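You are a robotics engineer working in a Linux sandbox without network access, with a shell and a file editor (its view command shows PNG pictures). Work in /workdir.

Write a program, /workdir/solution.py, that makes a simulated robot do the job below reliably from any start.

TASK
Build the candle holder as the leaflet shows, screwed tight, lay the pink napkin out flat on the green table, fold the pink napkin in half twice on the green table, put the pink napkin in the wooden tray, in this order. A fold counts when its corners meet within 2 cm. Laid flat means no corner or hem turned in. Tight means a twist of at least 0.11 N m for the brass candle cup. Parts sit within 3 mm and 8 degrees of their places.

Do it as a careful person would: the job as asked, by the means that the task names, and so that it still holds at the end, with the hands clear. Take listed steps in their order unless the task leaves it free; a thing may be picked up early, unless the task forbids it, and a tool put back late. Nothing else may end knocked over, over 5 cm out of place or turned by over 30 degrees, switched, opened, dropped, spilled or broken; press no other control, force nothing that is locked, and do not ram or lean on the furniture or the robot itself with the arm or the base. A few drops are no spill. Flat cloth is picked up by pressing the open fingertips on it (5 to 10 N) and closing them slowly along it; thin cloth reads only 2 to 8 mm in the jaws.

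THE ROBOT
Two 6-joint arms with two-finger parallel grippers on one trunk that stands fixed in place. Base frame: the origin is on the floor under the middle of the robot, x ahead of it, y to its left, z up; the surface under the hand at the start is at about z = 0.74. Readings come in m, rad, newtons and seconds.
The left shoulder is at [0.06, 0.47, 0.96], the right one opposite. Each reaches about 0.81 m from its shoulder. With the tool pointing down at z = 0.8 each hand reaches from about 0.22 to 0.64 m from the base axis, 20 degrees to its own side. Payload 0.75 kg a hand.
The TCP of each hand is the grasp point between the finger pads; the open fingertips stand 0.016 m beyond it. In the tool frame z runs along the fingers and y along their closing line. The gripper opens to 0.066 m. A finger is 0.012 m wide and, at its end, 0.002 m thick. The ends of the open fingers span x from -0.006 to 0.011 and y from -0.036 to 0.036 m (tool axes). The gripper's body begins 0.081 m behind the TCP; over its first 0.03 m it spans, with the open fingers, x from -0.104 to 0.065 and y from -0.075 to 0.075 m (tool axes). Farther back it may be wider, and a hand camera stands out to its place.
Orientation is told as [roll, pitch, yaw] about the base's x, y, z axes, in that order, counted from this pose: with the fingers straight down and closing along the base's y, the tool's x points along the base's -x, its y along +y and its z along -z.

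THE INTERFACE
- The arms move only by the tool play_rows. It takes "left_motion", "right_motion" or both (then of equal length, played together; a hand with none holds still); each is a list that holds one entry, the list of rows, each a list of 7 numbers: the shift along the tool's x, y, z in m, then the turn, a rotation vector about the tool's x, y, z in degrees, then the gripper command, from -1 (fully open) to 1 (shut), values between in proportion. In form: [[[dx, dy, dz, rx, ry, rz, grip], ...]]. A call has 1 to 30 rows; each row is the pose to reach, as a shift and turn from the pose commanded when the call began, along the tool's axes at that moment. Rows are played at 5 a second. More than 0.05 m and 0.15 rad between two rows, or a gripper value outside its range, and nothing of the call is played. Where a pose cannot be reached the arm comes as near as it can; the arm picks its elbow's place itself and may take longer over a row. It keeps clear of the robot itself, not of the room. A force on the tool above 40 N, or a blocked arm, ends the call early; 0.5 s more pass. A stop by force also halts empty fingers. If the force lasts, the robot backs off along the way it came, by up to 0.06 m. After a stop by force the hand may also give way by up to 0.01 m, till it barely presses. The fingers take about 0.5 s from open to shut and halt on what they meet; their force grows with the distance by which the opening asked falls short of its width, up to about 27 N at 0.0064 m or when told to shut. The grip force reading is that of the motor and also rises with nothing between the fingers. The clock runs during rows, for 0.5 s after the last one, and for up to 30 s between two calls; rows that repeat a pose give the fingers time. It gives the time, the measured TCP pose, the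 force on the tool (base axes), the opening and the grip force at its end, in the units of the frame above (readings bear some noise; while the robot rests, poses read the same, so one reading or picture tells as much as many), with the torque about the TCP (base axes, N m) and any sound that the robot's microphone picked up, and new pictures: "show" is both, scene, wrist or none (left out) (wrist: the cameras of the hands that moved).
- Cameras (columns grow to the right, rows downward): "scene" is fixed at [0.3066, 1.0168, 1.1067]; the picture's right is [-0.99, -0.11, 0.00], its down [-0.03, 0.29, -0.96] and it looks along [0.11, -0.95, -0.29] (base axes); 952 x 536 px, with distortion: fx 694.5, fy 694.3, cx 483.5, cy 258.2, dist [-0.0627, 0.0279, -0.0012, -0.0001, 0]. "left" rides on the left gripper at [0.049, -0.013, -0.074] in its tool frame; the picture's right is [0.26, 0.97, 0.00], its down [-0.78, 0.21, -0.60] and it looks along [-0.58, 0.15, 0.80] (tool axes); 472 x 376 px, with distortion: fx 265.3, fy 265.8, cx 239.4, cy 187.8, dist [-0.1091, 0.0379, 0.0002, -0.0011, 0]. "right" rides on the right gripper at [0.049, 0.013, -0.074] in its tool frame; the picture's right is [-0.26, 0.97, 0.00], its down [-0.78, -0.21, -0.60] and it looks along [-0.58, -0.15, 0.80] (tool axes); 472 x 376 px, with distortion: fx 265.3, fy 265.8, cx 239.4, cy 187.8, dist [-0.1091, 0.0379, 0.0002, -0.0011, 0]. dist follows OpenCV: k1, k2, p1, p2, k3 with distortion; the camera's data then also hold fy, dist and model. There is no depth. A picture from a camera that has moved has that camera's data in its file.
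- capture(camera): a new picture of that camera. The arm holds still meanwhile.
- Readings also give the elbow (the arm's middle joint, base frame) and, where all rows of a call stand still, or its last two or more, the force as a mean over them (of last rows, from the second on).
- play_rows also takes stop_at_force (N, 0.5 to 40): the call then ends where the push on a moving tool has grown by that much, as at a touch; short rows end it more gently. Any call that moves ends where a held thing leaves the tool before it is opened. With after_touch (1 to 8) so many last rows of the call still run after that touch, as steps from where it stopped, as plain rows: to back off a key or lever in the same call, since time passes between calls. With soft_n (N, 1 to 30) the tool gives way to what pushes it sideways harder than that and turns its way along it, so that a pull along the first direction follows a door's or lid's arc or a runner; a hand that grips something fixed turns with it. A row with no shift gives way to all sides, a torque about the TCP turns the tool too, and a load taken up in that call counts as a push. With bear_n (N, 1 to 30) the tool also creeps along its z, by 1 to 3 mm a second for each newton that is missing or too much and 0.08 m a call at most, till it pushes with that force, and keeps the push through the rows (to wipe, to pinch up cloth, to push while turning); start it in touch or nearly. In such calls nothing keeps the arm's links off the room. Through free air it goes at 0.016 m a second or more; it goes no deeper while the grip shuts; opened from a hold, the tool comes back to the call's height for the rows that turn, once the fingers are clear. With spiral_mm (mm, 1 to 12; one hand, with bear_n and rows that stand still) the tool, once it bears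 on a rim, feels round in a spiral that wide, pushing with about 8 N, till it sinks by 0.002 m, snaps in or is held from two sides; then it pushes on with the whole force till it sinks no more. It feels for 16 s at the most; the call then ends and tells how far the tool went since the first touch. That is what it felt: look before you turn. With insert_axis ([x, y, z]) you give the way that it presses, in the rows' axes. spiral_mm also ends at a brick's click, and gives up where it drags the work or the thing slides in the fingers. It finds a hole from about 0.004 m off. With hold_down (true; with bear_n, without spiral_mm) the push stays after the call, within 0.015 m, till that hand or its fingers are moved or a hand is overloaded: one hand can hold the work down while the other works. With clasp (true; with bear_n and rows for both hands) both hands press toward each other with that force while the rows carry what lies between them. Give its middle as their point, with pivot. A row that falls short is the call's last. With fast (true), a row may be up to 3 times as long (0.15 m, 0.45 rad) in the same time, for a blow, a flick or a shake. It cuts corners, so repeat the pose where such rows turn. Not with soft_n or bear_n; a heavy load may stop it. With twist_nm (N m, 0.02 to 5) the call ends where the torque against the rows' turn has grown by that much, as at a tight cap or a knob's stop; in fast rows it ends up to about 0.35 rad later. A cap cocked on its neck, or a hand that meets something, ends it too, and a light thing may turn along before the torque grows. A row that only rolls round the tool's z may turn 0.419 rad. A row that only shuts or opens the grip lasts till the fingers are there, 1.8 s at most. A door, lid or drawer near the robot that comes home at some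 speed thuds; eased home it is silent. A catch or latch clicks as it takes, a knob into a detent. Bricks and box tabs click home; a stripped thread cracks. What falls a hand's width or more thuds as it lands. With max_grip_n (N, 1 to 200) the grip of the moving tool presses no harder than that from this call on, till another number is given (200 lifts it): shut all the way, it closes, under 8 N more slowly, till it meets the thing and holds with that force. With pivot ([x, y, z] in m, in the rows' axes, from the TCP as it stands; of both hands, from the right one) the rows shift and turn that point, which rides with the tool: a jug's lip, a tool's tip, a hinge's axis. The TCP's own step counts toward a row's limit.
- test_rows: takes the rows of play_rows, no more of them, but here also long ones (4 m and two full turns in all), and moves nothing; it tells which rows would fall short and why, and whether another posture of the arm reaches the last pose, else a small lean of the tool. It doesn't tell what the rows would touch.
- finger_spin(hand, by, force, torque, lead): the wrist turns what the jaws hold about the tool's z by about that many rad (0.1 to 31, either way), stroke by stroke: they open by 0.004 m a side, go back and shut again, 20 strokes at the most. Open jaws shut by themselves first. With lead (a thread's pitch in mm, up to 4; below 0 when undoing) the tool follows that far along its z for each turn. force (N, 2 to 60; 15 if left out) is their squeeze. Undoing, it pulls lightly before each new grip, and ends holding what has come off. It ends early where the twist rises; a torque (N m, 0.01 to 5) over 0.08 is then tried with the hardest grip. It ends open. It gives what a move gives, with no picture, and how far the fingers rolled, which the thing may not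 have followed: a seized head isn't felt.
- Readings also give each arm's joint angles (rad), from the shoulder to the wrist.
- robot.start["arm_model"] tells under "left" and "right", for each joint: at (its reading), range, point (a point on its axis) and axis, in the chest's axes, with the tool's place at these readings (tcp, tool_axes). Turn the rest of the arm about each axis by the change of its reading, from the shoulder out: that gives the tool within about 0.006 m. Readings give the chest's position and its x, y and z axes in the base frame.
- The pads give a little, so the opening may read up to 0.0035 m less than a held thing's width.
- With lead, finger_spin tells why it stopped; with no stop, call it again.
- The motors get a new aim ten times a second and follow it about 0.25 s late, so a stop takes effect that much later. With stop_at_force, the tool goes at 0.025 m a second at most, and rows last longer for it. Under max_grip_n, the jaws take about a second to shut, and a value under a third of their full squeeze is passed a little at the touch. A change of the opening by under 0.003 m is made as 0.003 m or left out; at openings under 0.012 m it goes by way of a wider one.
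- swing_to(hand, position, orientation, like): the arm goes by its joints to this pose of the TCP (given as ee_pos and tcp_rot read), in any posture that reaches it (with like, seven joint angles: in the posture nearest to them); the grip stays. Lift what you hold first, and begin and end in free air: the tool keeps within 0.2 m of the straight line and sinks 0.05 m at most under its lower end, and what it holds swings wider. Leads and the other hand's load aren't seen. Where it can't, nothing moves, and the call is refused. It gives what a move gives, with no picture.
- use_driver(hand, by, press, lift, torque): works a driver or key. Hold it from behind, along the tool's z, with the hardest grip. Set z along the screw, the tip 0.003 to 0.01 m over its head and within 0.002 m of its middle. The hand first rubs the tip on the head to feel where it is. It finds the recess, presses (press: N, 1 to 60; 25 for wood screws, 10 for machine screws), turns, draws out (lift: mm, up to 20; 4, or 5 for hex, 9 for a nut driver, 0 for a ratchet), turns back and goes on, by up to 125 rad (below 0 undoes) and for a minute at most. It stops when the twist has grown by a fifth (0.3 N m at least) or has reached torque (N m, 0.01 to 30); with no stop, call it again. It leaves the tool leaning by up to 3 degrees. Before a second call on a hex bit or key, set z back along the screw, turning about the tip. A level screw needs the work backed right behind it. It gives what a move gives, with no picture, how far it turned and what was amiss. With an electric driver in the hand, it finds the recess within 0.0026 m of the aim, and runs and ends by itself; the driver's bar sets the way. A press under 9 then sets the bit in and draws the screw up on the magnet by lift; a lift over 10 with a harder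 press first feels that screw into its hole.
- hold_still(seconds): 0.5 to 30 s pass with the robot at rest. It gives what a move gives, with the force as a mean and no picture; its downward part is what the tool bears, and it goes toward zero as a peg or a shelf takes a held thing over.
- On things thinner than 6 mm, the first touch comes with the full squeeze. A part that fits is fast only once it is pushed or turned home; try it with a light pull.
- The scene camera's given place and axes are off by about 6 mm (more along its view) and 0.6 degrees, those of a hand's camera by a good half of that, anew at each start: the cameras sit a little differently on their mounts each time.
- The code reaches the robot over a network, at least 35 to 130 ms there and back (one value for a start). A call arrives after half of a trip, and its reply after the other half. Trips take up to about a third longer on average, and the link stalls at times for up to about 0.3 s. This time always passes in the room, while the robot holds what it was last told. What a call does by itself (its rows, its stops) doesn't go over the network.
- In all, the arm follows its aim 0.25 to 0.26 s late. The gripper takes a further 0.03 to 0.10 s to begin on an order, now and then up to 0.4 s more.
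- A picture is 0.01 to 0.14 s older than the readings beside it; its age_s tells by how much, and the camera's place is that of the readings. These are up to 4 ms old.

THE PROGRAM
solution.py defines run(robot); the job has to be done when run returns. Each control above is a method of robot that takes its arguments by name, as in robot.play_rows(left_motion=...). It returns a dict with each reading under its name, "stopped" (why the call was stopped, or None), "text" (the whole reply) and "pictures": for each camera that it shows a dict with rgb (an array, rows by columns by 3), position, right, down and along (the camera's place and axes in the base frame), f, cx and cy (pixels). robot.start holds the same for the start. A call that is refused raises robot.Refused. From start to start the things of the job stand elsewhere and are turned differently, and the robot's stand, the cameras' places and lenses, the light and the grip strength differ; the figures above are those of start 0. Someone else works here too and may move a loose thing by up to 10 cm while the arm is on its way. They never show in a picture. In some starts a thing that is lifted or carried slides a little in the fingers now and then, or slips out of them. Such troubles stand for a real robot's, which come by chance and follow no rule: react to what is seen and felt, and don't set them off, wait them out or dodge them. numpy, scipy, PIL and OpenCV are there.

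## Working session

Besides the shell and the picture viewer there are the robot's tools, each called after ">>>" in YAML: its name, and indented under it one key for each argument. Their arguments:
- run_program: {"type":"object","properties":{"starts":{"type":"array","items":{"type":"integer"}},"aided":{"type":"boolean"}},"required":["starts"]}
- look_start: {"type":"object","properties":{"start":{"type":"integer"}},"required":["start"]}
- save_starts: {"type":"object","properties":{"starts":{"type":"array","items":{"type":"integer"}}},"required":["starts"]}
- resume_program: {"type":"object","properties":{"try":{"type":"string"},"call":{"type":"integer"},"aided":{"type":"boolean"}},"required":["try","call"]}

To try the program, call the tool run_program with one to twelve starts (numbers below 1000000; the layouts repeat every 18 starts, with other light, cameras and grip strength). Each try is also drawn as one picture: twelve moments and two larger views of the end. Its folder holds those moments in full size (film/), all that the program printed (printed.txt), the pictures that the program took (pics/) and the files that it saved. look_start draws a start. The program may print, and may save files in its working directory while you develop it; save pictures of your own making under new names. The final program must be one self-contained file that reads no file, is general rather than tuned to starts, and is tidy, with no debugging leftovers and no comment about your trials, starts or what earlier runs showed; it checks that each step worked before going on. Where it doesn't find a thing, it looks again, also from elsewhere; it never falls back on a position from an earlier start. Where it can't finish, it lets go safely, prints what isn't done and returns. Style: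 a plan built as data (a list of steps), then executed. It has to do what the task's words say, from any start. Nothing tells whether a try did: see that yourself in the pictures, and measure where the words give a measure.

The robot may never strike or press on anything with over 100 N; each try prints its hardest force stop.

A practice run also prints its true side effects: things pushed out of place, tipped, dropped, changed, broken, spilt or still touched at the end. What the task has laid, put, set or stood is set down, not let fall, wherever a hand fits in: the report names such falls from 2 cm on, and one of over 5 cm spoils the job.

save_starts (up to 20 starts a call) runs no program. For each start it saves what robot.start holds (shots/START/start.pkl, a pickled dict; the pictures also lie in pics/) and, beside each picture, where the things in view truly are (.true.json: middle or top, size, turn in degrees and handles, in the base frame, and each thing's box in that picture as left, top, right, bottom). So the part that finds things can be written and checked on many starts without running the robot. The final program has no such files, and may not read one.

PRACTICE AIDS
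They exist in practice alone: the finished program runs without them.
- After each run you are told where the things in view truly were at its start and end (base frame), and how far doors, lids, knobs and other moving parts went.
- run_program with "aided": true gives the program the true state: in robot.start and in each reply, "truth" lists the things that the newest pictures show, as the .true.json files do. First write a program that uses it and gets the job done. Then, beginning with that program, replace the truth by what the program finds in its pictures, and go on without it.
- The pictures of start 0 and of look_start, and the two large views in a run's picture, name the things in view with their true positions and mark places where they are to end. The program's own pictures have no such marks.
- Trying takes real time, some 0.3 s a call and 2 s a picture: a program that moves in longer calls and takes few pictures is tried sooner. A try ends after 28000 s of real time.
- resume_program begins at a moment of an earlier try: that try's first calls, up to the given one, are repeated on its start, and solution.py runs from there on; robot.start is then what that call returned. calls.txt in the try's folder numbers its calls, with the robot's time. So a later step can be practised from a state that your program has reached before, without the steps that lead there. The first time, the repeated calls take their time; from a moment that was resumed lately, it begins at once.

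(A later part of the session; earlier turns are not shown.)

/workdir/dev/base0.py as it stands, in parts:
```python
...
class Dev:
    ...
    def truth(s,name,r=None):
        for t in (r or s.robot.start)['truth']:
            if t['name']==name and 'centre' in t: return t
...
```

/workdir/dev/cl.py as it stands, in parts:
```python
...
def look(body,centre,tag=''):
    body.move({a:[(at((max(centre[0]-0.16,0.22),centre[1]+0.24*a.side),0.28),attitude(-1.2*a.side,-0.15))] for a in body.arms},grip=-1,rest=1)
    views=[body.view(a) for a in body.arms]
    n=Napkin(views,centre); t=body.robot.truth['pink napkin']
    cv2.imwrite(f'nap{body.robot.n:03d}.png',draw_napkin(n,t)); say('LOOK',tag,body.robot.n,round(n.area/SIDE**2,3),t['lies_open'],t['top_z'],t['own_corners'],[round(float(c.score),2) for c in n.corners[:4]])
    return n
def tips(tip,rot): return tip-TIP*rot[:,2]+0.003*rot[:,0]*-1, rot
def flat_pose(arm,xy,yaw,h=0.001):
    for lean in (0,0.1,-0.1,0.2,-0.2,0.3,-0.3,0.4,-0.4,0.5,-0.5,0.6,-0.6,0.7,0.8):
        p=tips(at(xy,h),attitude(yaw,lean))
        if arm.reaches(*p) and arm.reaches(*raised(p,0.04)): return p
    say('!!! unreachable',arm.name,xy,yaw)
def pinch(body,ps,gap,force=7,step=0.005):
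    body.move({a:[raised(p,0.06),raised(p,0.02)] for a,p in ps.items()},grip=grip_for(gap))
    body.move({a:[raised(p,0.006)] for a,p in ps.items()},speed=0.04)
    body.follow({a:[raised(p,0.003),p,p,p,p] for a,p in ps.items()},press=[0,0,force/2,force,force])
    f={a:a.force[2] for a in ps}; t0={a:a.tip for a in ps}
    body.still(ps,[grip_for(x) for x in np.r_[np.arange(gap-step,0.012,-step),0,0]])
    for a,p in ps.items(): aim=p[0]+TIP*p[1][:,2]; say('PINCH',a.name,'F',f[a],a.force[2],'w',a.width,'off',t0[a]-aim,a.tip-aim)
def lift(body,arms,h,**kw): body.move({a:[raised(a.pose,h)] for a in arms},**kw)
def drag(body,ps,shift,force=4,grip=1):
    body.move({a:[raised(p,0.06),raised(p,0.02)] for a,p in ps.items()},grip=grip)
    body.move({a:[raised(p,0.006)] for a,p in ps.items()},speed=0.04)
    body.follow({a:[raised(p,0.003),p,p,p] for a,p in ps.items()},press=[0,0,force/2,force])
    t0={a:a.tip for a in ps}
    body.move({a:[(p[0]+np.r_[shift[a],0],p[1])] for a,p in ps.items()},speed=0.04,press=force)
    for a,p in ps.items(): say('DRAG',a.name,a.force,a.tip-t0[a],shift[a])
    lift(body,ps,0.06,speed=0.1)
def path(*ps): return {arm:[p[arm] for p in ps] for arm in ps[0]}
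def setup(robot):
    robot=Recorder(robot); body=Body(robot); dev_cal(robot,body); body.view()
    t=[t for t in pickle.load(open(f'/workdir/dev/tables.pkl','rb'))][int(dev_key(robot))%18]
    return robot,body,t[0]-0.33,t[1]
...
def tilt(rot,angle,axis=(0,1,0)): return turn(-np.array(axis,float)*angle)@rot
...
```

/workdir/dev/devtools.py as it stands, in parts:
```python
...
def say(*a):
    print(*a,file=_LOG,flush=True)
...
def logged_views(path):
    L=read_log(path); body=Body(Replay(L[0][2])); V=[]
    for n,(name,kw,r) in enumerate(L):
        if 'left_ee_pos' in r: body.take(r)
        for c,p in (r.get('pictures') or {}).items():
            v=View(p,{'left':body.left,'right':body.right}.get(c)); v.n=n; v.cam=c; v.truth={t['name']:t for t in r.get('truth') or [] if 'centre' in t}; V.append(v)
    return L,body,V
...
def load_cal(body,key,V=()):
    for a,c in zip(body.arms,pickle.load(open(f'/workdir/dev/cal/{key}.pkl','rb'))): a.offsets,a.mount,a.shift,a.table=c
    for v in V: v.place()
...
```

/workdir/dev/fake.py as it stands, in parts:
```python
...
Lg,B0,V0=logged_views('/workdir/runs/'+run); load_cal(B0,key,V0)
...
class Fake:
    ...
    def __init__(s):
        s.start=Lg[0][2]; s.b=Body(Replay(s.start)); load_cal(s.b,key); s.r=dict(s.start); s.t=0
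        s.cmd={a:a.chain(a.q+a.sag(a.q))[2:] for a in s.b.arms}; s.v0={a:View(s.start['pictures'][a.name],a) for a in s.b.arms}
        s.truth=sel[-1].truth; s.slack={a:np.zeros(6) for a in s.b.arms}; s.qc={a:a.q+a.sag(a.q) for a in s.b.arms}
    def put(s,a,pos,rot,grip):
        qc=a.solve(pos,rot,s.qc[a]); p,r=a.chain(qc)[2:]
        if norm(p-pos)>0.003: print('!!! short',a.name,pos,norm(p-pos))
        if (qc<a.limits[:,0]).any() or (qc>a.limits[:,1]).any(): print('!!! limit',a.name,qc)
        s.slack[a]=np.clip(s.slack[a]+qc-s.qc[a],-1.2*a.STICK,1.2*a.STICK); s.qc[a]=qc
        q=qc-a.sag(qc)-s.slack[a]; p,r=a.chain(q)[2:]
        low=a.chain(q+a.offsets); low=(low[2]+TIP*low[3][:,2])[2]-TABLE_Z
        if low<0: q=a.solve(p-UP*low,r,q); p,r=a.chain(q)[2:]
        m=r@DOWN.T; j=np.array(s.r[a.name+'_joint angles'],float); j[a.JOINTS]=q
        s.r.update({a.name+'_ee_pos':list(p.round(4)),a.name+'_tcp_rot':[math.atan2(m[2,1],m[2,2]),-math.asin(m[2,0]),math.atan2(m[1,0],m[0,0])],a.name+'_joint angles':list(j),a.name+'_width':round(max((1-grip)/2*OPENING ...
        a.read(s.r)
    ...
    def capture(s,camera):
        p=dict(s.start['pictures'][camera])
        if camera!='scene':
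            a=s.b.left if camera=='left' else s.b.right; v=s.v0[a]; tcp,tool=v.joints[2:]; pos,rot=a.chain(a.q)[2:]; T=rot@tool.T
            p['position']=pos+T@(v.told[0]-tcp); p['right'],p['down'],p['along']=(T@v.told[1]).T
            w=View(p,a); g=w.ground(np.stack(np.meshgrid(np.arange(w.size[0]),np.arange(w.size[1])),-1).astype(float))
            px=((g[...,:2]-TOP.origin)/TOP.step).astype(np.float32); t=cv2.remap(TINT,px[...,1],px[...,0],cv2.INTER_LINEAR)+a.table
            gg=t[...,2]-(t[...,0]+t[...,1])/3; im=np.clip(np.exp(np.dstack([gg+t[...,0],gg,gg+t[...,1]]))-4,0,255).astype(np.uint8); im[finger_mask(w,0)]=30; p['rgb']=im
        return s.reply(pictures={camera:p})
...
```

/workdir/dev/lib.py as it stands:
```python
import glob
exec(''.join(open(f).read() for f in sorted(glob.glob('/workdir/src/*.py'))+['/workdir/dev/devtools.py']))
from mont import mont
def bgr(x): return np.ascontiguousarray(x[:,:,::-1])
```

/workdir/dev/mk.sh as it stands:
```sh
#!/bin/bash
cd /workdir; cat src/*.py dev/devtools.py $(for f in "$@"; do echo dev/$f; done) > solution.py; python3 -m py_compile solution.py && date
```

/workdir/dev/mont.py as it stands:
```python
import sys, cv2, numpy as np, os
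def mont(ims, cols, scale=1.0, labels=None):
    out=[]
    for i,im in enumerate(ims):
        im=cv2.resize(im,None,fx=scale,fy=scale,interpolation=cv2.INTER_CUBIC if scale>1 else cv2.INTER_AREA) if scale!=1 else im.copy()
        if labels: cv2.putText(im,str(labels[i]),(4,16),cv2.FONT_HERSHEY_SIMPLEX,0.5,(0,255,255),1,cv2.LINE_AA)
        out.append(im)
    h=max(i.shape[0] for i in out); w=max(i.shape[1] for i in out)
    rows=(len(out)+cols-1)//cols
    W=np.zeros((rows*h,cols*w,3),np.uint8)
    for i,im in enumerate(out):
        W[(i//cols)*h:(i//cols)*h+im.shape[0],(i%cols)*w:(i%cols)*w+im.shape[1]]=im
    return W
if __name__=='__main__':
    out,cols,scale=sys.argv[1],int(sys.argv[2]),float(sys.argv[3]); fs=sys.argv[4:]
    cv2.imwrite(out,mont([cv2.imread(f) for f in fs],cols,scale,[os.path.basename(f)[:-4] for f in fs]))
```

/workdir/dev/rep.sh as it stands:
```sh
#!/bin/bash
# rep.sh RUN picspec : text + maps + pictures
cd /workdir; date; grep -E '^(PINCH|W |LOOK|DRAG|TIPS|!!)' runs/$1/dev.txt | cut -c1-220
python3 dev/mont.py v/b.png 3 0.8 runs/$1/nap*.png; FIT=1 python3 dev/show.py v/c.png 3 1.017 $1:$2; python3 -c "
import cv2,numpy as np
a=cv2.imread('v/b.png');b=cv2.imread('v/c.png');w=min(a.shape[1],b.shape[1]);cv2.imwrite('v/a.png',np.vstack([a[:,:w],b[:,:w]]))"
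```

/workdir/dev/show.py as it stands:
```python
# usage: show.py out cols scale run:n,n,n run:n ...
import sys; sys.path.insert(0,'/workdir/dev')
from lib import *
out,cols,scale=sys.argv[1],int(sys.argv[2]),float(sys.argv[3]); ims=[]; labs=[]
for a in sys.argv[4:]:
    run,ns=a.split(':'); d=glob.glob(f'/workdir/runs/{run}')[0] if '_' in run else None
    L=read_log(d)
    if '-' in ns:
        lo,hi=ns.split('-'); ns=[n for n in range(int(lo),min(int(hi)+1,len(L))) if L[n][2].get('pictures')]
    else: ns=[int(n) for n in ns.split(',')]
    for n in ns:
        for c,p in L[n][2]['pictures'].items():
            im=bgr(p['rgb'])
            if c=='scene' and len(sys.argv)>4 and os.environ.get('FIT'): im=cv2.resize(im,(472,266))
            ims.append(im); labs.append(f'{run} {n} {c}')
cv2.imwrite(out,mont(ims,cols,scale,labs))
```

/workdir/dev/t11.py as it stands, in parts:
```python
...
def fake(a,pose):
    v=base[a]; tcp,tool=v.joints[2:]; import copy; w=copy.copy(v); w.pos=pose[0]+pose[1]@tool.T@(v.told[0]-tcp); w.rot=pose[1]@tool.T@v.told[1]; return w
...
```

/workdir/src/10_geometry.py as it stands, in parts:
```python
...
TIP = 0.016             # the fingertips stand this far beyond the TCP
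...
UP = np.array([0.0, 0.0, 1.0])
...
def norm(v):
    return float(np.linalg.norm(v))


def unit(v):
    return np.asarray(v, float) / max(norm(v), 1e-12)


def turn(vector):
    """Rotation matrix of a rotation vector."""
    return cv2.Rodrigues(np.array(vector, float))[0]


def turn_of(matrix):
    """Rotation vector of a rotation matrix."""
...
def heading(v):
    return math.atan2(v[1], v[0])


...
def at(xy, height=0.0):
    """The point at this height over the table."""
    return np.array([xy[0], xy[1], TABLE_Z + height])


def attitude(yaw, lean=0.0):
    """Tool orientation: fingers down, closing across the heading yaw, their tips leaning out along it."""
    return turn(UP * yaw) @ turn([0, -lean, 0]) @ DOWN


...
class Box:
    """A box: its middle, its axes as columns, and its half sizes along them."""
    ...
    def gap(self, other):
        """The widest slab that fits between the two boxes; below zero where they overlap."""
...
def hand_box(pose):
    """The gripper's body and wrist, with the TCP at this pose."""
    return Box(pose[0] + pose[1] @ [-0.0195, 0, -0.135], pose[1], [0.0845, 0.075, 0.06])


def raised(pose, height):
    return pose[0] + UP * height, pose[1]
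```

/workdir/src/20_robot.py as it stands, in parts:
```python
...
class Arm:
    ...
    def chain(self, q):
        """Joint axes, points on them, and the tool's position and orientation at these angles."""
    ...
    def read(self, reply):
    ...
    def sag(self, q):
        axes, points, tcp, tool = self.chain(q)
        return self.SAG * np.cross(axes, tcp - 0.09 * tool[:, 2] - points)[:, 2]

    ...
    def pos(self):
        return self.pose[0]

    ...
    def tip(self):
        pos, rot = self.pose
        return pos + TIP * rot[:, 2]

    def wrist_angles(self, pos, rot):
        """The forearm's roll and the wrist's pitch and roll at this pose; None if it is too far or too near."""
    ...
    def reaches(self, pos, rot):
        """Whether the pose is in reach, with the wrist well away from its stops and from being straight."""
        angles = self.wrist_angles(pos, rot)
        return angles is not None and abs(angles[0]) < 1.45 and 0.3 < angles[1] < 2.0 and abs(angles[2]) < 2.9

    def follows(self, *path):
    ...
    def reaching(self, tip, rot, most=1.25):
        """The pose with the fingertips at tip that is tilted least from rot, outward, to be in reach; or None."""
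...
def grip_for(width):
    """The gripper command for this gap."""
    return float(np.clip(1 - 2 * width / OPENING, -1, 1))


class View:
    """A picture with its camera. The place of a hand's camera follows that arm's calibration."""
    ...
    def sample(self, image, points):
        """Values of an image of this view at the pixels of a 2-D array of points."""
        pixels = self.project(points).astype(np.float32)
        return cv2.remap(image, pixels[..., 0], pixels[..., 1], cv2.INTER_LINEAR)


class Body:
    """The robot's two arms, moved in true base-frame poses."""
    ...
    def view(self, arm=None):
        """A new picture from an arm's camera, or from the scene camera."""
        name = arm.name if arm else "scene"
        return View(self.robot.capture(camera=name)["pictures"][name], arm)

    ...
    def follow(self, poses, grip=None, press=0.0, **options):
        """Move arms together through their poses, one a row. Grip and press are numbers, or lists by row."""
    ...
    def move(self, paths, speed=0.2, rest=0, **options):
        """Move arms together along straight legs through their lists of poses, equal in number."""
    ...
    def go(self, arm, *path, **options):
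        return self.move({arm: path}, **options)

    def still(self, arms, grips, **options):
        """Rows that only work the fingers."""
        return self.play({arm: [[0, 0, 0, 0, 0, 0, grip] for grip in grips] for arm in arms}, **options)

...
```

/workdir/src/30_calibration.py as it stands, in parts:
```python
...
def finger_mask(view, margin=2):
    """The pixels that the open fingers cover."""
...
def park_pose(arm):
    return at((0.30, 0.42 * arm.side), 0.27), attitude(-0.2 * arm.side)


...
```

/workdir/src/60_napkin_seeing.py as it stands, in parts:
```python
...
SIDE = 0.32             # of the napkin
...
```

View /workdir/v/a.png

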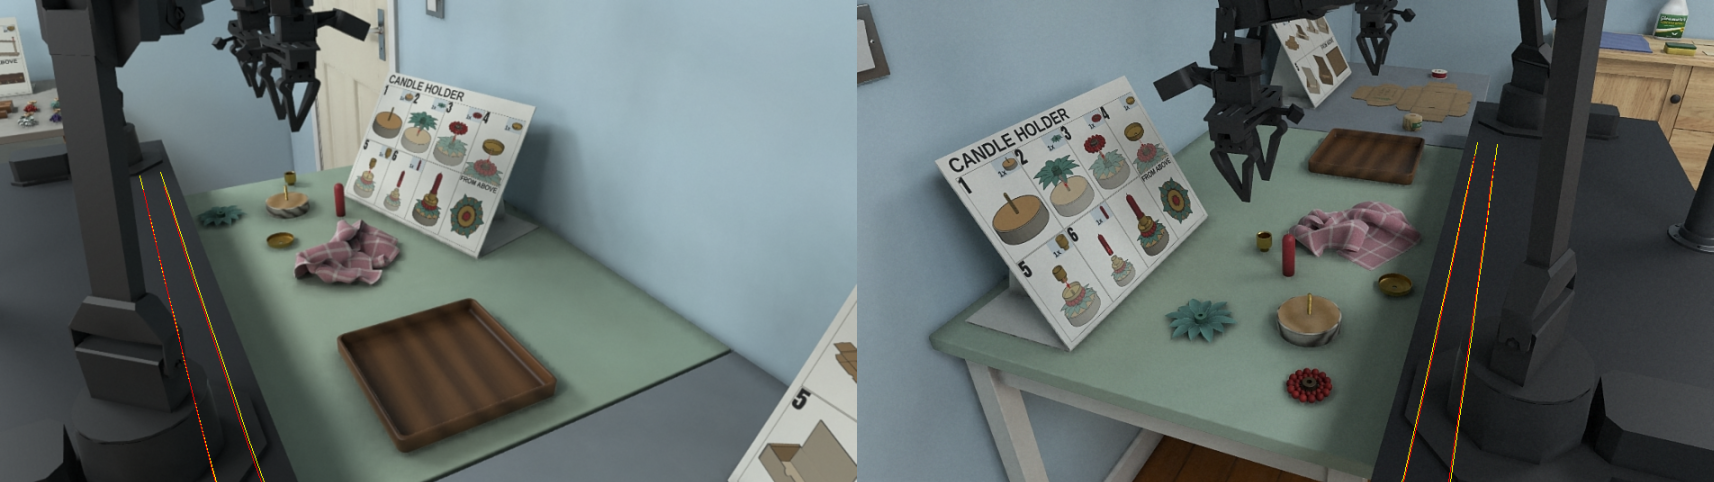

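```bash
cd /workdir && grep -h -oE "(left|right) hand out of reach[^)]*\)" runs/*/dev.txt | sort | uniq -c | head; grep -n -B1 -A1 "out of reach" runs/009_start11/dev.txt | head -8 | cut -c1-420; python3 - <<'E'
import sys; sys.path.insert(0,'/workdir/dev')
from lib import *
L,B,V=logged_views('/workdir/runs/006_start10'); load_cal(B,10,V)
W=[v for v in V if v.arm and v.n>0]
ims=[]
for h in (0.07,0.09,0.11):
    acc=[];
    g=np.stack(np.meshgrid(np.arange(0.35,-0.05,-0.001),np.arange(0.7,-0.7,-0.001),indexing='ij'),-1); P=np.dstack([g,np.full(g.shape[:2],0.74+h)])
    for v in W:
        im=v.sample(v.rgb.astype(np.float32),P); ok=v.sample((~finger_mask(v,4)).astype(np.float32),P)>0.99; im[~ok]=np.nan; acc.append(im)
    m=np.nan_to_num(np.nanmean(acc,0)); m=bgr(np.clip(m*1.5,0,255).astype(np.uint8))
    for x in (0.15,0.2): cv2.line(m,(0,int((0.35-x)*1000)),(40,int((0.35-x)*1000)),(0,255,255),1)
    ims.append(m[50:330])
cv2.imwrite('/workdir/v/a.png',np.vstack(ims))
E
```

```text
      1 left hand out of reach, approached as far as the arm can: row 1 (row 1: the arm would meet the robot's body; short by 0.019 m and 0.017 rad)
      1 left hand out of reach, approached as far as the arm can: row 21 (row 21: the arm would meet the robot's body; short by 0.007 m and 0.0 rad)
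      1 left hand out of reach, approached as far as the arm can: row 5 (row 5: the arm would meet the robot's body; short by 0.005 m and 0.0 rad)
      1 right hand out of reach, approached as far as the arm can: row 1 (row 1: the arm would meet the robot's body; short by 0.007 m and 0.0 rad)
      1 right hand out of reach, approached as far as the arm can: row 1 (row 1: the arm would meet the robot's body; short by 0.026 m and 0.087 rad)
      1 right hand out of reach, approached as far as the arm can: row 2 (row 2: the arm would meet the robot's body; short by 0.0 m and 0.0 rad)
23-  [19] capture right
24:  [20] t=104.0 rt=254 play_rows  l:22 [0.2913, 0.0689, 0.7953] F[1.4, -5.4, 2.3] Tz-0.08 w0.0019 r:22 [0.2964, -0.1658, 0.7816] F[0.5, 3.6, 2.7] Tz0.13 w0.0019  left hand out of reach, approached as far as the arm can: row 21 (row 21: the arm would meet the robot's body; short by 0.007 m and 0.0 rad)
25-  [21] capture scene
--
32-TIPS [0.3095 0.0867 0.7788] [ 0.3038 -0.1698  0.7679]
33:  [28] t=107.1 rt=269 play_rows  l:7 [0.2917, 0.0724, 0.793] F[0.0, -2.4, 3.6] Tz-0.06 w0.0498 r:7 [0.2897, -0.1723, 0.7809] F[3.1, 5.0, -7.9] Tz0.05 w0.0498  left hand out of reach, approached as far as the arm can: row 1 (row 1: the arm would meet the robot's body; short by 0.019 m and 0.017 rad) right hand out of reach, approached as far as the arm can: row 1 (row 1: the arm would meet the robot's body; short b
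34:  [29] t=108.5 rt=271 play_rows  l:10 [0.2889, 0.0895, 0.8093] F[1.0, -8.9, -4.6] Tz0.08 w0.0657 r:10 [0.2874, -0.1725, 0.7848] F[0.5, 4.6, -6.5] Tz-0.04 w0.0657  right hand out of reach, approached as far as the arm can: row 1 (row 1: the arm would meet the robot's body; short by 0.026 m and 0.087 rad)
35-  [30] capture left<stdin>:11: RuntimeWarning: Mean of empty slice
```

View /workdir/v/a.png

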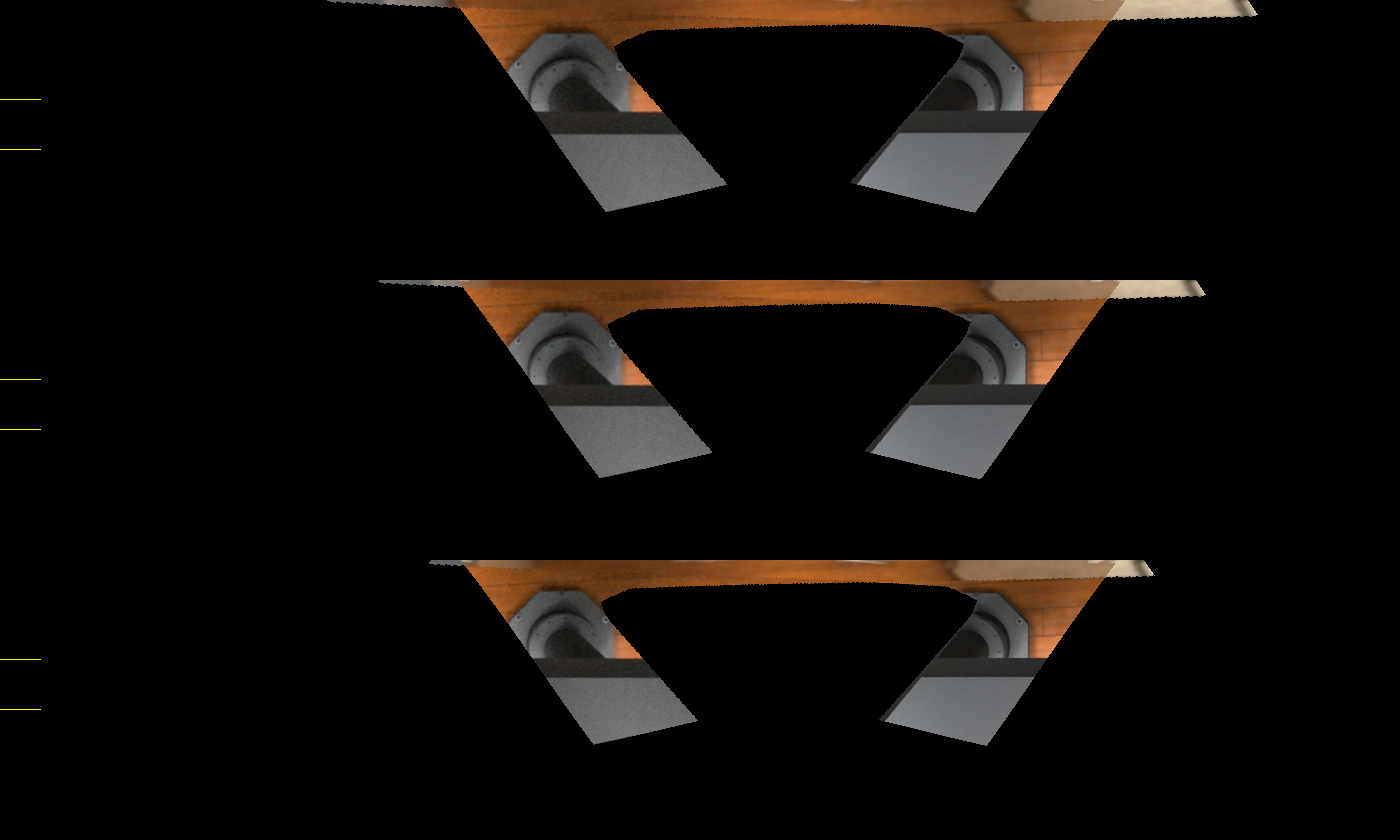

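```bash
cd /workdir && cat > dev/x3.py <<'E'
import re
def run(robot):
    body=Body(robot); L,R=body.arms
    def rows(a,ps):
        p0,r0=a.chain(a.q+a.sag(a.q))[2:]
        return [[[*(r0.T@(p-p0)),*np.degrees(turn_of(r0.T@r)),-0.5] for p,r in ps]]
    def first(r):
        m=re.findall(r"[Rr]ows? (\d+)[^\n]*?(meet[^;\n]*)",r['text']); return (int(m[0][0]),m[0][1]) if m else None
    STAND=Box((-0.1,0,0.805),np.eye(3),(0.275,0.7,0.025)); k=0
    for yaw in (0,-45,-90,-135,90):
        for tl in (-0.3,0,0.4,0.8):
            for h in (0,0.03):
                rot=turn([0,-tl,0])@attitude(math.radians(yaw)); xs=np.arange(0.38,0.149,-0.008)[:29]
                ps=[(at((0.38,0.15),0.2),rot)]+[(at((x,0.15),h)-TIP*rot[:,2],rot) for x in xs]
                r=robot.test_rows(left_motion=rows(L,ps)); f=first(r)
                if k<2: say(r['text']); k+=1
                say('stand',yaw,tl,h,f and (round(xs[f[0]-2],3),round(hand_box(ps[f[0]-1]).gap(STAND),3),f[1][:30]) or r['text'][:100])
    for yl,yr,ll,lr in ((-90,90,0,0),(0,0,0,0),(90,-90,0,0),(90,90,0,0),(-90,90,0.3,0.3),(-90,90,0.6,0.6),(90,-90,-0.3,-0.3),(-45,45,0,0),(-45,45,0.4,0.4),(-90,90,0.7,0)):
        seps=np.arange(0.30,0.04,-0.009)[:29]; P={}
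        for a,y,l in ((L,yl,ll),(R,yr,lr)):
            rot=attitude(math.radians(y),l); P[a]=[(at((0.36,0.2*a.side),0.2),rot)]+[(at((0.36,s/2*a.side),0.02)-TIP*rot[:,2],rot) for s in seps]
        r=robot.test_rows(left_motion=rows(L,P[L]),right_motion=rows(R,P[R])); f=first(r)
        say('hands',yl,yr,ll,lr,f and (round(seps[f[0]-2],3),round(hand_box(P[L][f[0]-1]).gap(hand_box(P[R][f[0]-1])),3),f[1][:40]) or r['text'][:200])
E
dev/mk.sh x3.py
```

```text
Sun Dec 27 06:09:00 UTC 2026
```

>>> run_program:
  starts: [11]
  aided: true

```text
start 11: the program ran to its end; ended at 6 s after 50 calls; force stops 0; side effects: none; picture: runs/010_start11/film.png
truly, at the start (base frame, m): birch foot middle [0.439, 0.361, 0.769], turned 174.0 degrees; teal leaf collar middle [0.303, 0.368, 0.746], turned 88.0 degrees; red berry ring middle [0.379, 0.206, 0.746], turned 72.0 degrees; brass drip dish middle [0.559, 0.246, 0.745], turned 171.0 degrees; short red candle middle [0.303, 0.463, 0.777], turned 33.0 degrees; brass candle cup middle [0.573, 0.148, 0.755], turned 120.0 degrees; pink napkin middle [0.395, 0.024, 0.756], its own corners [[0.436, 0.031, 0.741], [0.473, -0.026, 0.748], [0.392, -0.087, 0.741], [0.309, 0.135, 0.741]], 31% lying open; green table top [0.555, 0.0, 0.74], turned -90.0 degrees; wooden tray top [0.422, -0.355, 0.745], turned -86.0 degrees; wooden tray middle [0.422, -0.355, 0.754], turned -86.0 degrees
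truly, at the end (base frame, m): birch foot middle [0.439, 0.361, 0.769], turned 174.0 degrees; teal leaf collar middle [0.303, 0.368, 0.746], turned 88.0 degrees; red berry ring middle [0.379, 0.206, 0.746], turned 72.0 degrees; brass drip dish middle [0.559, 0.246, 0.745], turned 171.0 degrees; short red candle middle [0.303, 0.463, 0.777], turned 33.0 degrees; brass candle cup middle [0.573, 0.148, 0.755], turned 120.0 degrees; pink napkin middle [0.395, 0.024, 0.756], its own corners [[0.436, 0.031, 0.741], [0.473, -0.026, 0.748], [0.392, -0.087, 0.741], [0.309, 0.135, 0.741]], 31% lying open; green table top [0.555, 0.0, 0.74], turned -90.0 degrees; wooden tray top [0.422, -0.355, 0.745], turned -86.0 degrees; wooden tray middle [0.422, -0.355, 0.754], turned -86.0 degrees
```

```bash
cd /workdir && cut -c1-300 runs/010_start11/dev.txt | sed 's/np.float64//g'
```

```text
left hand would fall short: row 27, 28, 29, 30 (row 27: the arm would meet the robot's body; short by 0.006 m and 0.0 rad; no clear posture reaches the last pose from here)
stand 0 -0.3 0 ((0.18), 0.006, "meet the robot's body")
left hand would fall short: row 27, 28, 29, 30 (row 27: the arm would meet the robot's body; short by 0.008 m and 0.0 rad; no clear posture reaches the last pose from here)
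stand 0 -0.3 0.03 ((0.18), 0.035, "meet the robot's body")
stand 0 0 0 ((0.236), 0.001, "meet the robot's body")
stand 0 0 0.03 ((0.196), 0.031, "meet the robot's body")
stand 0 0.4 0 ((0.268), -0.014, "meet the robot's body")
stand 0 0.4 0.03 ((0.268), -0.001, "meet the robot's body")
stand 0 0.8 0 ((0.324), -0.026, "meet the robot's body")
stand 0 0.8 0.03 ((0.284), -0.032, "meet the robot's body")
stand -45 -0.3 0 ((0.212), 0.016, "meet the robot's body")
stand -45 -0.3 0.03 ((0.204), 0.042, "meet the robot's body")
stand -45 0 0 ((0.236), 0.001, "meet the robot's body")
stand -45 0 0.03 ((0.228), 0.031, "meet the robot's body")
stand -45 0.4 0 ((0.276), -0.041, "meet the robot's body")
stand -45 0.4 0.03 ((0.268), -0.015, "meet the robot's body")
stand -45 0.8 0 ((0.324), -0.06, "meet the robot's body")
stand -45 0.8 0.03 ((0.3), -0.055, "meet the robot's body")
stand -90 -0.3 0 ((0.212), 0.016, "meet the robot's body")
stand -90 -0.3 0.03 ((0.212), 0.045, "meet the robot's body")
stand -90 0 0 ((0.244), 0.001, "meet the robot's body")
stand -90 0 0.03 ((0.228), 0.031, "meet the robot's body")
stand -90 0.4 0 ((0.284), -0.01, "meet the robot's body")
stand -90 0.4 0.03 ((0.284), 0.002, "meet the robot's body")
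stand -90 0.8 0 ((0.324), -0.036, "meet the robot's body")
stand -90 0.8 0.03 ((0.308), -0.025, "meet the robot's body")
stand -135 -0.3 0 ((0.212), 0.016, "meet the robot's body")
stand -135 -0.3 0.03 ((0.212), 0.045, "meet the robot's body")
stand -135 0 0 ((0.236), 0.001, "meet the robot's body")
stand -135 0 0.03 ((0.228), 0.031, "meet the robot's body")
stand -135 0.4 0 ((0.308), -0.039, "meet the robot's body")
stand -135 0.4 0.03 ((0.268), -0.025, "meet the robot's body")
stand -135 0.8 0 ((0.332), -0.071, "meet the robot's body")
stand -135 0.8 0.03 ((0.332), -0.06, "meet the robot's body")
stand 90 -0.3 0 ((0.212), 0.016, "meet the robot's body")
stand 90 -0.3 0.03 ((0.212), 0.045, "meet the robot's body")
stand 90 0 0 ((0.244), 0.001, "meet the robot's body")
stand 90 0 0.03 ((0.228), 0.031, "meet the robot's body")
stand 90 0.4 0 left hand would fall short: row 3, 4, 5, 6, 7, 8, 9, 10, 11, 12, 13, 14, 15, 16, 17, 18, 19, 20, 21,
stand 90 0.4 0.03 left hand would fall short: row 7, 8, 9, 10, 11, 12, 13, 14, 15, 16, 17, 18, 19, 20, 21, 22, 23, 24,
stand 90 0.8 0 left hand would fall short: row 1, 2, 3, 4, 5, 6, 7, 8, 9, 10, 11, 12, 13, 14, 15, 16, 17, 18, 19, 2
stand 90 0.8 0.03 left hand would fall short: row 1, 2, 3, 4, 5, 6, 7, 8, 9, 10, 11, 12, 13, 14, 15, 16, 17, 18, 19, 2
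hands -90 90 0 0 every row is in reach
hands 0 0 0 0 every row is in reach
hands 90 -90 0 0 every row is in reach
hands 90 90 0 0 every row is in reach
hands -90 90 0.3 0.3 every row is in reach
hands -90 90 0.6 0.6 every row is in reach
hands 90 -90 -0.3 -0.3 every row is in reach
hands -45 45 0 0 every row is in reach
hands -45 45 0.4 0.4 every row is in reach
hands -90 90 0.7 0 ((0.048), -0.077, 'meet the other arm')
```

```bash
cd /workdir && python3 - <<'E'
s=open('src/10_geometry.py').read()
s=s.replace('''def raised(pose''','''STAND = Box((-0.1, 0, 0.81), np.eye(3), (0.28, 0.7, 0.03))     # the slab that carries the arms


def raised(pose''')
open('src/10_geometry.py','w').write(s)
s=open('src/20_robot.py').read()
s=s.replace('''        """Whether the pose is in reach, with the wrist well away from its stops and from being straight."""
        angles = self.wrist_angles(pos, rot)
        return angles is not None and abs(angles[0]) < 1.45 and 0.3 < angles[1] < 2.0 and abs(angles[2]) < 2.9
''','''        """Whether the pose is in reach and clear of the stand, with the wrist neither straight nor near a stop."""
        angles = self.wrist_angles(pos, rot)
        if angles is None or abs(angles[0]) > 1.45 or not 0.3 < angles[1] < 2.0 or abs(angles[2]) > 2.9:
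            return False
        return pos[0] > 0.36 or pos[2] > 0.9 or (pos[0] > 0.225 and hand_box((pos, rot)).gap(STAND) > 0)
''')
open('src/20_robot.py','w').write(s)
s=open('dev/fake.py').read()
s=s.replace("        s.slack[a]=np.clip","        if pos[2]<0.9 and (pos[0]<0.215 or hand_box((pos+UP*0.012,rot)).gap(STAND)<-0.02): print('!!! stand',a.name,pos)\n        s.slack[a]=np.clip")
open('dev/fake.py','w').write(s)
E
cat >> dev/cl.py <<'E'
def spread(body,ps,way,gap=0.05,more=0.025,force=4):
    """ps: upright poses on the table"""
    body.move({a:[p] for a,p in ps.items()},speed=0.05); body.follow({a:[p,p] for a,p in ps.items()},press=[force/2,force])
    w=np.r_[np.arange(0.014,gap,0.009),gap]; sh=np.r_[w/2+0.004,gap/2+more/2,gap/2+more]; w=np.r_[w,gap,gap]
    t0={a:a.tip for a in ps}
    body.follow({a:[(p[0]+np.r_[way,0]*s,p[1]) for s in sh] for a,p in ps.items()},grip=[grip_for(x) for x in w],press=force)
    for a in ps: say('DRAG spread',a.name,a.force,a.tip-t0[a],a.width)
    lift(body,ps,0.07,speed=0.1)
def quad(n):
    """four best spread corners of the outline"""
    box=cv2.boxPoints(cv2.minAreaRect(n.rim.astype(np.float32)))
    c=np.array([n.rim[np.linalg.norm(n.rim-b,axis=1).argmin()] for b in box]); c=c[np.argsort(c[:,0])]
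    near,far=c[:2][np.argsort(-c[:2,1])],c[2:][np.argsort(-c[2:,1])]
    return near[0],near[1],far[0],far[1]
E
cat > dev/x4.py <<'E'
def run(robot):
    robot,body,front,y0=setup(robot); L,R=body.arms; y0-=0.03
    def both(x,h,sep,lean=0.0): return {a:a.reaching(at((x,y0+a.side*sep/2),h),tilt(attitude(-a.side*math.pi/2),lean)) for a in body.arms}
    sep=0.28; xe=0.345
    body.move(path(both(0.45,0.31,sep),both(xe+0.27,0.31,sep)),speed=0.15,rest=2,grip=1)
    body.move(path(*[both(xe+0.27-0.28*s,0.29-0.25*s,sep,-0.35*s) for s in (0.1,0.25,0.5,0.75,1)],both(xe,0.006,sep,-0.35)),speed=0.15); body.view(L); body.view(R)
    spread(body,both(xe,0.001,sep),(-1,0),0.06)
    centre=np.array([0.43,y0]); n=look(body,centre,'pass1')
    for k in range(2):
        if n.area/SIDE**2>0.975: break
        nl,nr,fl,fr=quad(n); way=unit(nl+nr-fl-fr); ax=unit(nl-nr)
        drag(body,{L:flat_pose(L,nl-way*0.012-ax*0.02,-math.pi/2),R:flat_pose(R,nr-way*0.012+ax*0.02,math.pi/2)},{L:way*0.04,R:way*0.04}) if min(nl[0],nr[0])>0.29 else drag(body,{L:flat_pose(L,fl+way*0.015-ax*0.02,-0.7),R:flat_pose(R,fr+way*0.015+ax*0.02,0.7)},{L:-way*0.05,R:-way*0.05})
        n=look(body,centre,'polish')
    nl,nr,fl,fr=quad(n); ax=unit(nl+fl-nr-fr)
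    ps={L:flat_pose(L,(nl+fl)/2-ax*0.016,heading(-ax)),R:flat_pose(R,(nr+fr)/2+ax*0.016,heading(ax))}
    pinch(body,ps,0.045); say('W',robot.truth['pink napkin']['own_corners']); body.view(); say('W',robot.truth['pink napkin']['own_corners'])
    sep=norm(L.tip-R.tip); x=(L.tip[0]+R.tip[0])/2
    body.move(path(both(x,0.17,sep),both(0.50,0.16,sep,0.2)),speed=0.1,grip=1,rest=2); body.view(); say('W',L.width,R.width,robot.truth['pink napkin']['own_corners'])
    body.move(path(both(0.46,0.13,sep,0.3),both(0.34,0.015,sep,0.6)),speed=0.12); body.view(L)
    body.still(body.arms,[0.4,0]); body.move({a:[(a.pos+[-0.01,0,0.06],a.rot)] for a in body.arms},speed=0.1)
    n=look(body,centre,'fold1'); body.view()
    nl,nr,fl,fr=quad(n); ax=unit(nl+fl-nr-fr); c=(nl+nr+fl+fr)/4
    body.go(L,park_pose(L))
    pinch(body,{R:flat_pose(R,c,heading(ax)-math.pi/2)},0.045); body.view(); say('W',robot.truth['pink napkin']['own_corners'])
    def one(y,h,lean=0): return R.reaching(at((c[0],c[1]+y),h),tilt(attitude(0),lean,(-1,0,0)))
    body.go(R,one(0,0.17),one(0.06,0.16,0.2),speed=0.1,grip=1,rest=2); body.view(); say('W',R.width,robot.truth['pink napkin']['own_corners'])
    body.go(R,one(0.02,0.13,0.3),one(-0.10,0.015,0.6),speed=0.12); body.view(R)
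    body.still([R],[0.4,0]); body.go(R,(R.pos+[0,-0.02,0.06],R.rot),speed=0.1)
    n=look(body,centre,'fold2'); body.view()
E
dev/mk.sh cl.py x4.py; python3 dev/fake.py 008_start11 38,39 2>&1 | grep -E '!!!|PLAN|no |Error|Trace|line |PINCH|DRAG' | head -22 | cut -c1-200
```

```text
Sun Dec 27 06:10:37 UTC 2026
Traceback (most recent call last):
  File "/workdir/dev/fake.py", line 58, in <module>
  File "/workdir/dev/fake.py", line 15, in __init__
KeyError: 'left'
```

```bash
cd /workdir && python3 - <<'E'
s=open('dev/fake.py').read()
s=s.replace("s.v0={a:View(s.start['pictures'][a.name],a) for a in s.b.arms}","s.v0={a:[v for v in wv if v.cam==a.name][0] for a in s.b.arms}")
s=s.replace("p=dict(s.start['pictures'][camera])","p=dict([v for v in V0 if v.cam==camera][0].raw)")
open('dev/fake.py','w').write(s)
s=open('dev/devtools.py').read()
s=s.replace("v.n=n; v.cam=c;","v.n=n; v.cam=c; v.raw=p;")
open('dev/devtools.py','w').write(s)
E
dev/mk.sh cl.py x4.py; python3 dev/fake.py 008_start11 38,39 2>&1 | grep -E '!!!|PLAN|no |Error|Trace|line |PINCH|DRAG' | head -22 | cut -c1-200
```

```text
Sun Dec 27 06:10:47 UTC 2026
DRAG spread left [  8.8 -11.9   4.1] [-0.055   0.0005 -0.    ] 0.06
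DRAG spread right [7.9 8.6 2.6] [-0.0551 -0.0003  0.    ] 0.06
!!! limit left [ 0.6512  1.2259  0.4909 -0.034   1.2825 -0.1193]
!!! limit left [ 0.6451  1.3201  0.2995 -0.0336  1.3776 -0.1248]
!!! limit left [ 0.6391  1.3867  0.2707 -0.0334  1.4441 -0.1274]
!!! limit left [ 0.6362  1.3338  0.3046 -0.0335  1.3992 -0.13  ]
!!! limit left [ 0.6333  1.3124  0.2774 -0.033   1.3839 -0.1338]
!!! limit right [ 0.5216  1.2412  0.4655  0.0012  1.4172 -0.1768]
!!! limit left [ 0.6275  1.3122  0.2773 -0.0325  1.3824 -0.1397]
!!! limit right [ 0.5148  1.3519  0.2409  0.0013  1.5293 -0.1838]
DRAG left [  8.8 -11.9   4.1] [ 0.0347  0.006  -0.    ] [ 0.0498 -0.0043]
DRAG right [7.9 8.6 2.6] [ 0.0505 -0.0037 -0.    ] [ 0.0498 -0.0043]
!!! limit left [ 0.6275  1.2973  0.1985 -0.0327  1.4431 -0.1406]
!!! limit right [ 0.5147  1.3034  0.2307  0.0013  1.5574 -0.1838]
!!! limit left [ 0.6275  1.2334  0.2776 -0.033   1.4279 -0.1384]
!!! limit right [ 0.5147  1.3137  0.1961  0.0013  1.5997 -0.1838]
!!! limit left [ 0.6277  1.2422  0.2461 -0.0335  1.4688 -0.1284]
!!! limit right [ 0.5147  1.2548  0.2703  0.0013  1.5895 -0.1839]
!!! limit right [ 0.5147  1.2248  0.2535  0.0013  1.6245 -0.1838]
!!! limit left [ 0.6511  1.2262  0.4907 -0.0338  1.282  -0.1186]
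!!! limit left [ 0.6449  1.3205  0.2991 -0.0333  1.3775 -0.124 ]
!!! limit left [ 0.6389  1.2503  0.4068 -0.0329  1.3319 -0.1304]
```

```bash
cd /workdir && cat >> dev/cl.py <<'E'
def drag_pose(arm,xy,shift,yaw):
    far=xy+shift if shift[0]>0 else xy
    return tips(at(xy,0.001),arm.reaching(at(far+[0.01,0]),attitude(yaw))[1])
E
python3 - <<'E'
s=open('dev/x4.py').read()
s=s.replace("L:flat_pose(L,fl+way*0.015-ax*0.02,-0.7),R:flat_pose(R,fr+way*0.015+ax*0.02,0.7)","L:drag_pose(L,fl+way*0.015-ax*0.02,-way*0.05,-0.7),R:drag_pose(R,fr+way*0.015+ax*0.02,-way*0.05,0.7)")
open('dev/x4.py','w').write(s)
E
dev/mk.sh cl.py x4.py; python3 dev/fake.py 008_start11 38,39 2>&1 | grep -E '!!!|PLAN|no |Error|Trace|line |PINCH|DRAG' | head -22 | cut -c1-200
```

```text
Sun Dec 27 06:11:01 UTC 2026
DRAG spread left [  8.8 -11.9   4.1] [-0.055   0.0005 -0.    ] 0.06
DRAG spread right [7.9 8.6 2.6] [-0.0551 -0.0003  0.    ] 0.06
DRAG left [  8.8 -11.9   4.1] [ 0.0503 -0.0051 -0.    ] [ 0.0498 -0.0043]
DRAG right [7.9 8.6 2.6] [ 0.0498 -0.004   0.    ] [ 0.0498 -0.0043]
DRAG left [  8.8 -11.9   4.1] [ 0.0506 -0.0047 -0.    ] [ 0.0498 -0.0039]
DRAG right [7.9 8.6 2.6] [ 0.0502 -0.0035  0.    ] [ 0.0498 -0.0039]
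PINCH left F 4.1 4.1 w 0.002 off [-0.0038  0.0039 -0.001 ] [-0.0038  0.0039 -0.001 ]
PINCH right F 2.6 2.6 w 0.002 off [-0.0037 -0.0035 -0.001 ] [-0.0037 -0.0035 -0.001 ]
PINCH right F 2.6 2.6 w 0.002 off [-0.0031 -0.0041 -0.001 ] [-0.0031 -0.0041 -0.001 ]
```

>>> resume_program:
  try: "007_start11"
  call: 25
  aided: true

```text
start 11: the program ran to its end; ended at 155 s after 59 calls; force stops 0; side effects: none; picture: runs/011_start11/film.png
truly, at the start (base frame, m): birch foot middle [0.439, 0.361, 0.769], turned 174.0 degrees; teal leaf collar middle [0.303, 0.368, 0.746], turned 88.0 degrees; red berry ring middle [0.379, 0.206, 0.746], turned 72.0 degrees; brass drip dish middle [0.559, 0.246, 0.745], turned 171.0 degrees; short red candle middle [0.303, 0.463, 0.777], turned 33.0 degrees; brass candle cup middle [0.573, 0.148, 0.755], turned 120.0 degrees; pink napkin middle [0.395, 0.024, 0.756], its own corners [[0.436, 0.031, 0.741], [0.473, -0.026, 0.748], [0.392, -0.087, 0.741], [0.309, 0.135, 0.741]], 31% lying open; green table top [0.555, 0.0, 0.74], turned -90.0 degrees; wooden tray top [0.422, -0.355, 0.745], turned -86.0 degrees; wooden tray middle [0.422, -0.355, 0.754], turned -86.0 degrees
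truly, at the end (base frame, m): birch foot middle [0.439, 0.361, 0.769], turned 174.0 degrees; teal leaf collar middle [0.303, 0.368, 0.746], turned 88.0 degrees; red berry ring middle [0.379, 0.206, 0.746], turned 72.0 degrees; brass drip dish middle [0.559, 0.246, 0.745], turned 171.0 degrees; short red candle middle [0.303, 0.463, 0.777], turned 33.0 degrees; brass candle cup middle [0.573, 0.148, 0.755], turned 120.0 degrees; pink napkin middle [0.383, -0.047, 0.754], its own corners [[0.414, 0.024, 0.758], [0.388, -0.063, 0.743], [0.341, -0.116, 0.741], [0.35, 0.048, 0.741]], 25% lying open; green table top [0.555, 0.0, 0.74], turned -90.0 degrees; wooden tray top [0.422, -0.355, 0.745], turned -86.0 degrees; wooden tray middle [0.422, -0.355, 0.754], turned -86.0 degrees; twine roll middle [0.385, -0.6, 0.759], turned -90.0 degrees
```

```bash
cd /workdir && grep capture runs/011_start11/dev.txt | tr '\n' ' '; grep -c 'out of reach' runs/011_start11/dev.txt; dev/rep.sh 011_start11 4,5
```

```text
  [1] capture scene   [4] capture left   [5] capture right   [11] capture left   [12] capture right   [19] capture left   [20] capture right   [27] capture left   [28] capture right   [33] capture scene   [35] capture scene   [37] capture left   [41] capture left   [42] capture right   [43] capture scene   [49] capture scene   [51] capture scene   [53] capture right   [57] capture left   [58] capture right   [59] capture scene 0
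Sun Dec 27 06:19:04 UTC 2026
DRAG spread left [ 6.9 -5.4  7.4] [-0.0606 -0.0031  0.0001] 0.0585
DRAG spread right [ 7.8  2.9 17.2] [-0.0538 -0.002  -0.0004] 0.0585
LOOK pass1 12 0.772 0.78 0.756 [[0.494, 0.125, 0.744], [0.475, -0.196, 0.741], [0.245, -0.191, 0.743], [0.23, 0.13, 0.741]] [0.93, 0.9, 0.34, 0.05]
DRAG left [-15.   11.3   7.1] [ 0.047  -0.0039 -0.0001] [ 0.05   -0.0008]
DRAG right [-9.7 -4.5 10.8] [ 0.0419  0.0071 -0.    ] [ 0.05   -0.0008]
LOOK polish 20 0.771 0.77 0.756 [[0.54, 0.121, 0.743], [0.515, -0.193, 0.741], [0.285, -0.188, 0.742], [0.277, 0.137, 0.741]] [0.85, 0.83, 0.4, 0.04]
DRAG left [-14.2  11.1   6.9] [ 0.0462 -0.0052 -0.0001] [ 0.0499 -0.0026]
DRAG right [-12.4  -4.8  10.5] [ 0.0434  0.0029 -0.0002] [ 0.0499 -0.0026]
LOOK polish 28 0.765 0.76 0.756 [[0.587, 0.116, 0.743], [0.56, -0.19, 0.741], [0.329, -0.188, 0.742], [0.323, 0.137, 0.741]] [0.87, 0.67, 0.46, 0.04]
PINCH left F 10.1 10.93 w 0.0053 off [ 0.0003  0.0002 -0.0019] [ 0.0015  0.0002 -0.0019]
PINCH right F 15.8 14.58 w 0.0042 off [0.0019 0.001  0.001 ] [0.0017 0.001  0.0011]
W [[0.56, 0.133, 0.743], [0.547, -0.191, 0.741], [0.338, -0.184, 0.742], [0.342, 0.14, 0.741]]
W [[0.56, 0.133, 0.743], [0.547, -0.191, 0.741], [0.338, -0.184, 0.742], [0.342, 0.14, 0.741]]
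W 0.0019 0.0019 [[0.504, 0.137, 0.792], [0.519, -0.186, 0.786], [0.438, -0.189, 0.741], [0.446, 0.133, 0.741]]
LOOK fold1 42 0.396 0.41 0.753 [[0.454, 0.137, 0.746], [0.459, -0.185, 0.742], [0.395, -0.188, 0.741], [0.393, 0.129, 0.741]] [0.82, 0.8, 0.8, 0.45]
PINCH right F 15.3 13.9 w 0.0042 off [0.0013 0.0019 0.0018] [0.0009 0.0023 0.0015]
W [[0.459, 0.121, 0.744], [0.456, -0.17, 0.742], [0.392, -0.174, 0.741], [0.391, 0.128, 0.741]]
W 0.0015 [[0.427, 0.074, 0.755], [0.385, -0.053, 0.764], [0.338, -0.106, 0.741], [0.34, 0.056, 0.741]]
LOOK fold2 58 0.239 0.25 0.783 [[0.414, 0.024, 0.758], [0.388, -0.063, 0.743], [0.341, -0.116, 0.741], [0.35, 0.048, 0.741]] [0.85, 0.57, 0.38, 0.37]
```

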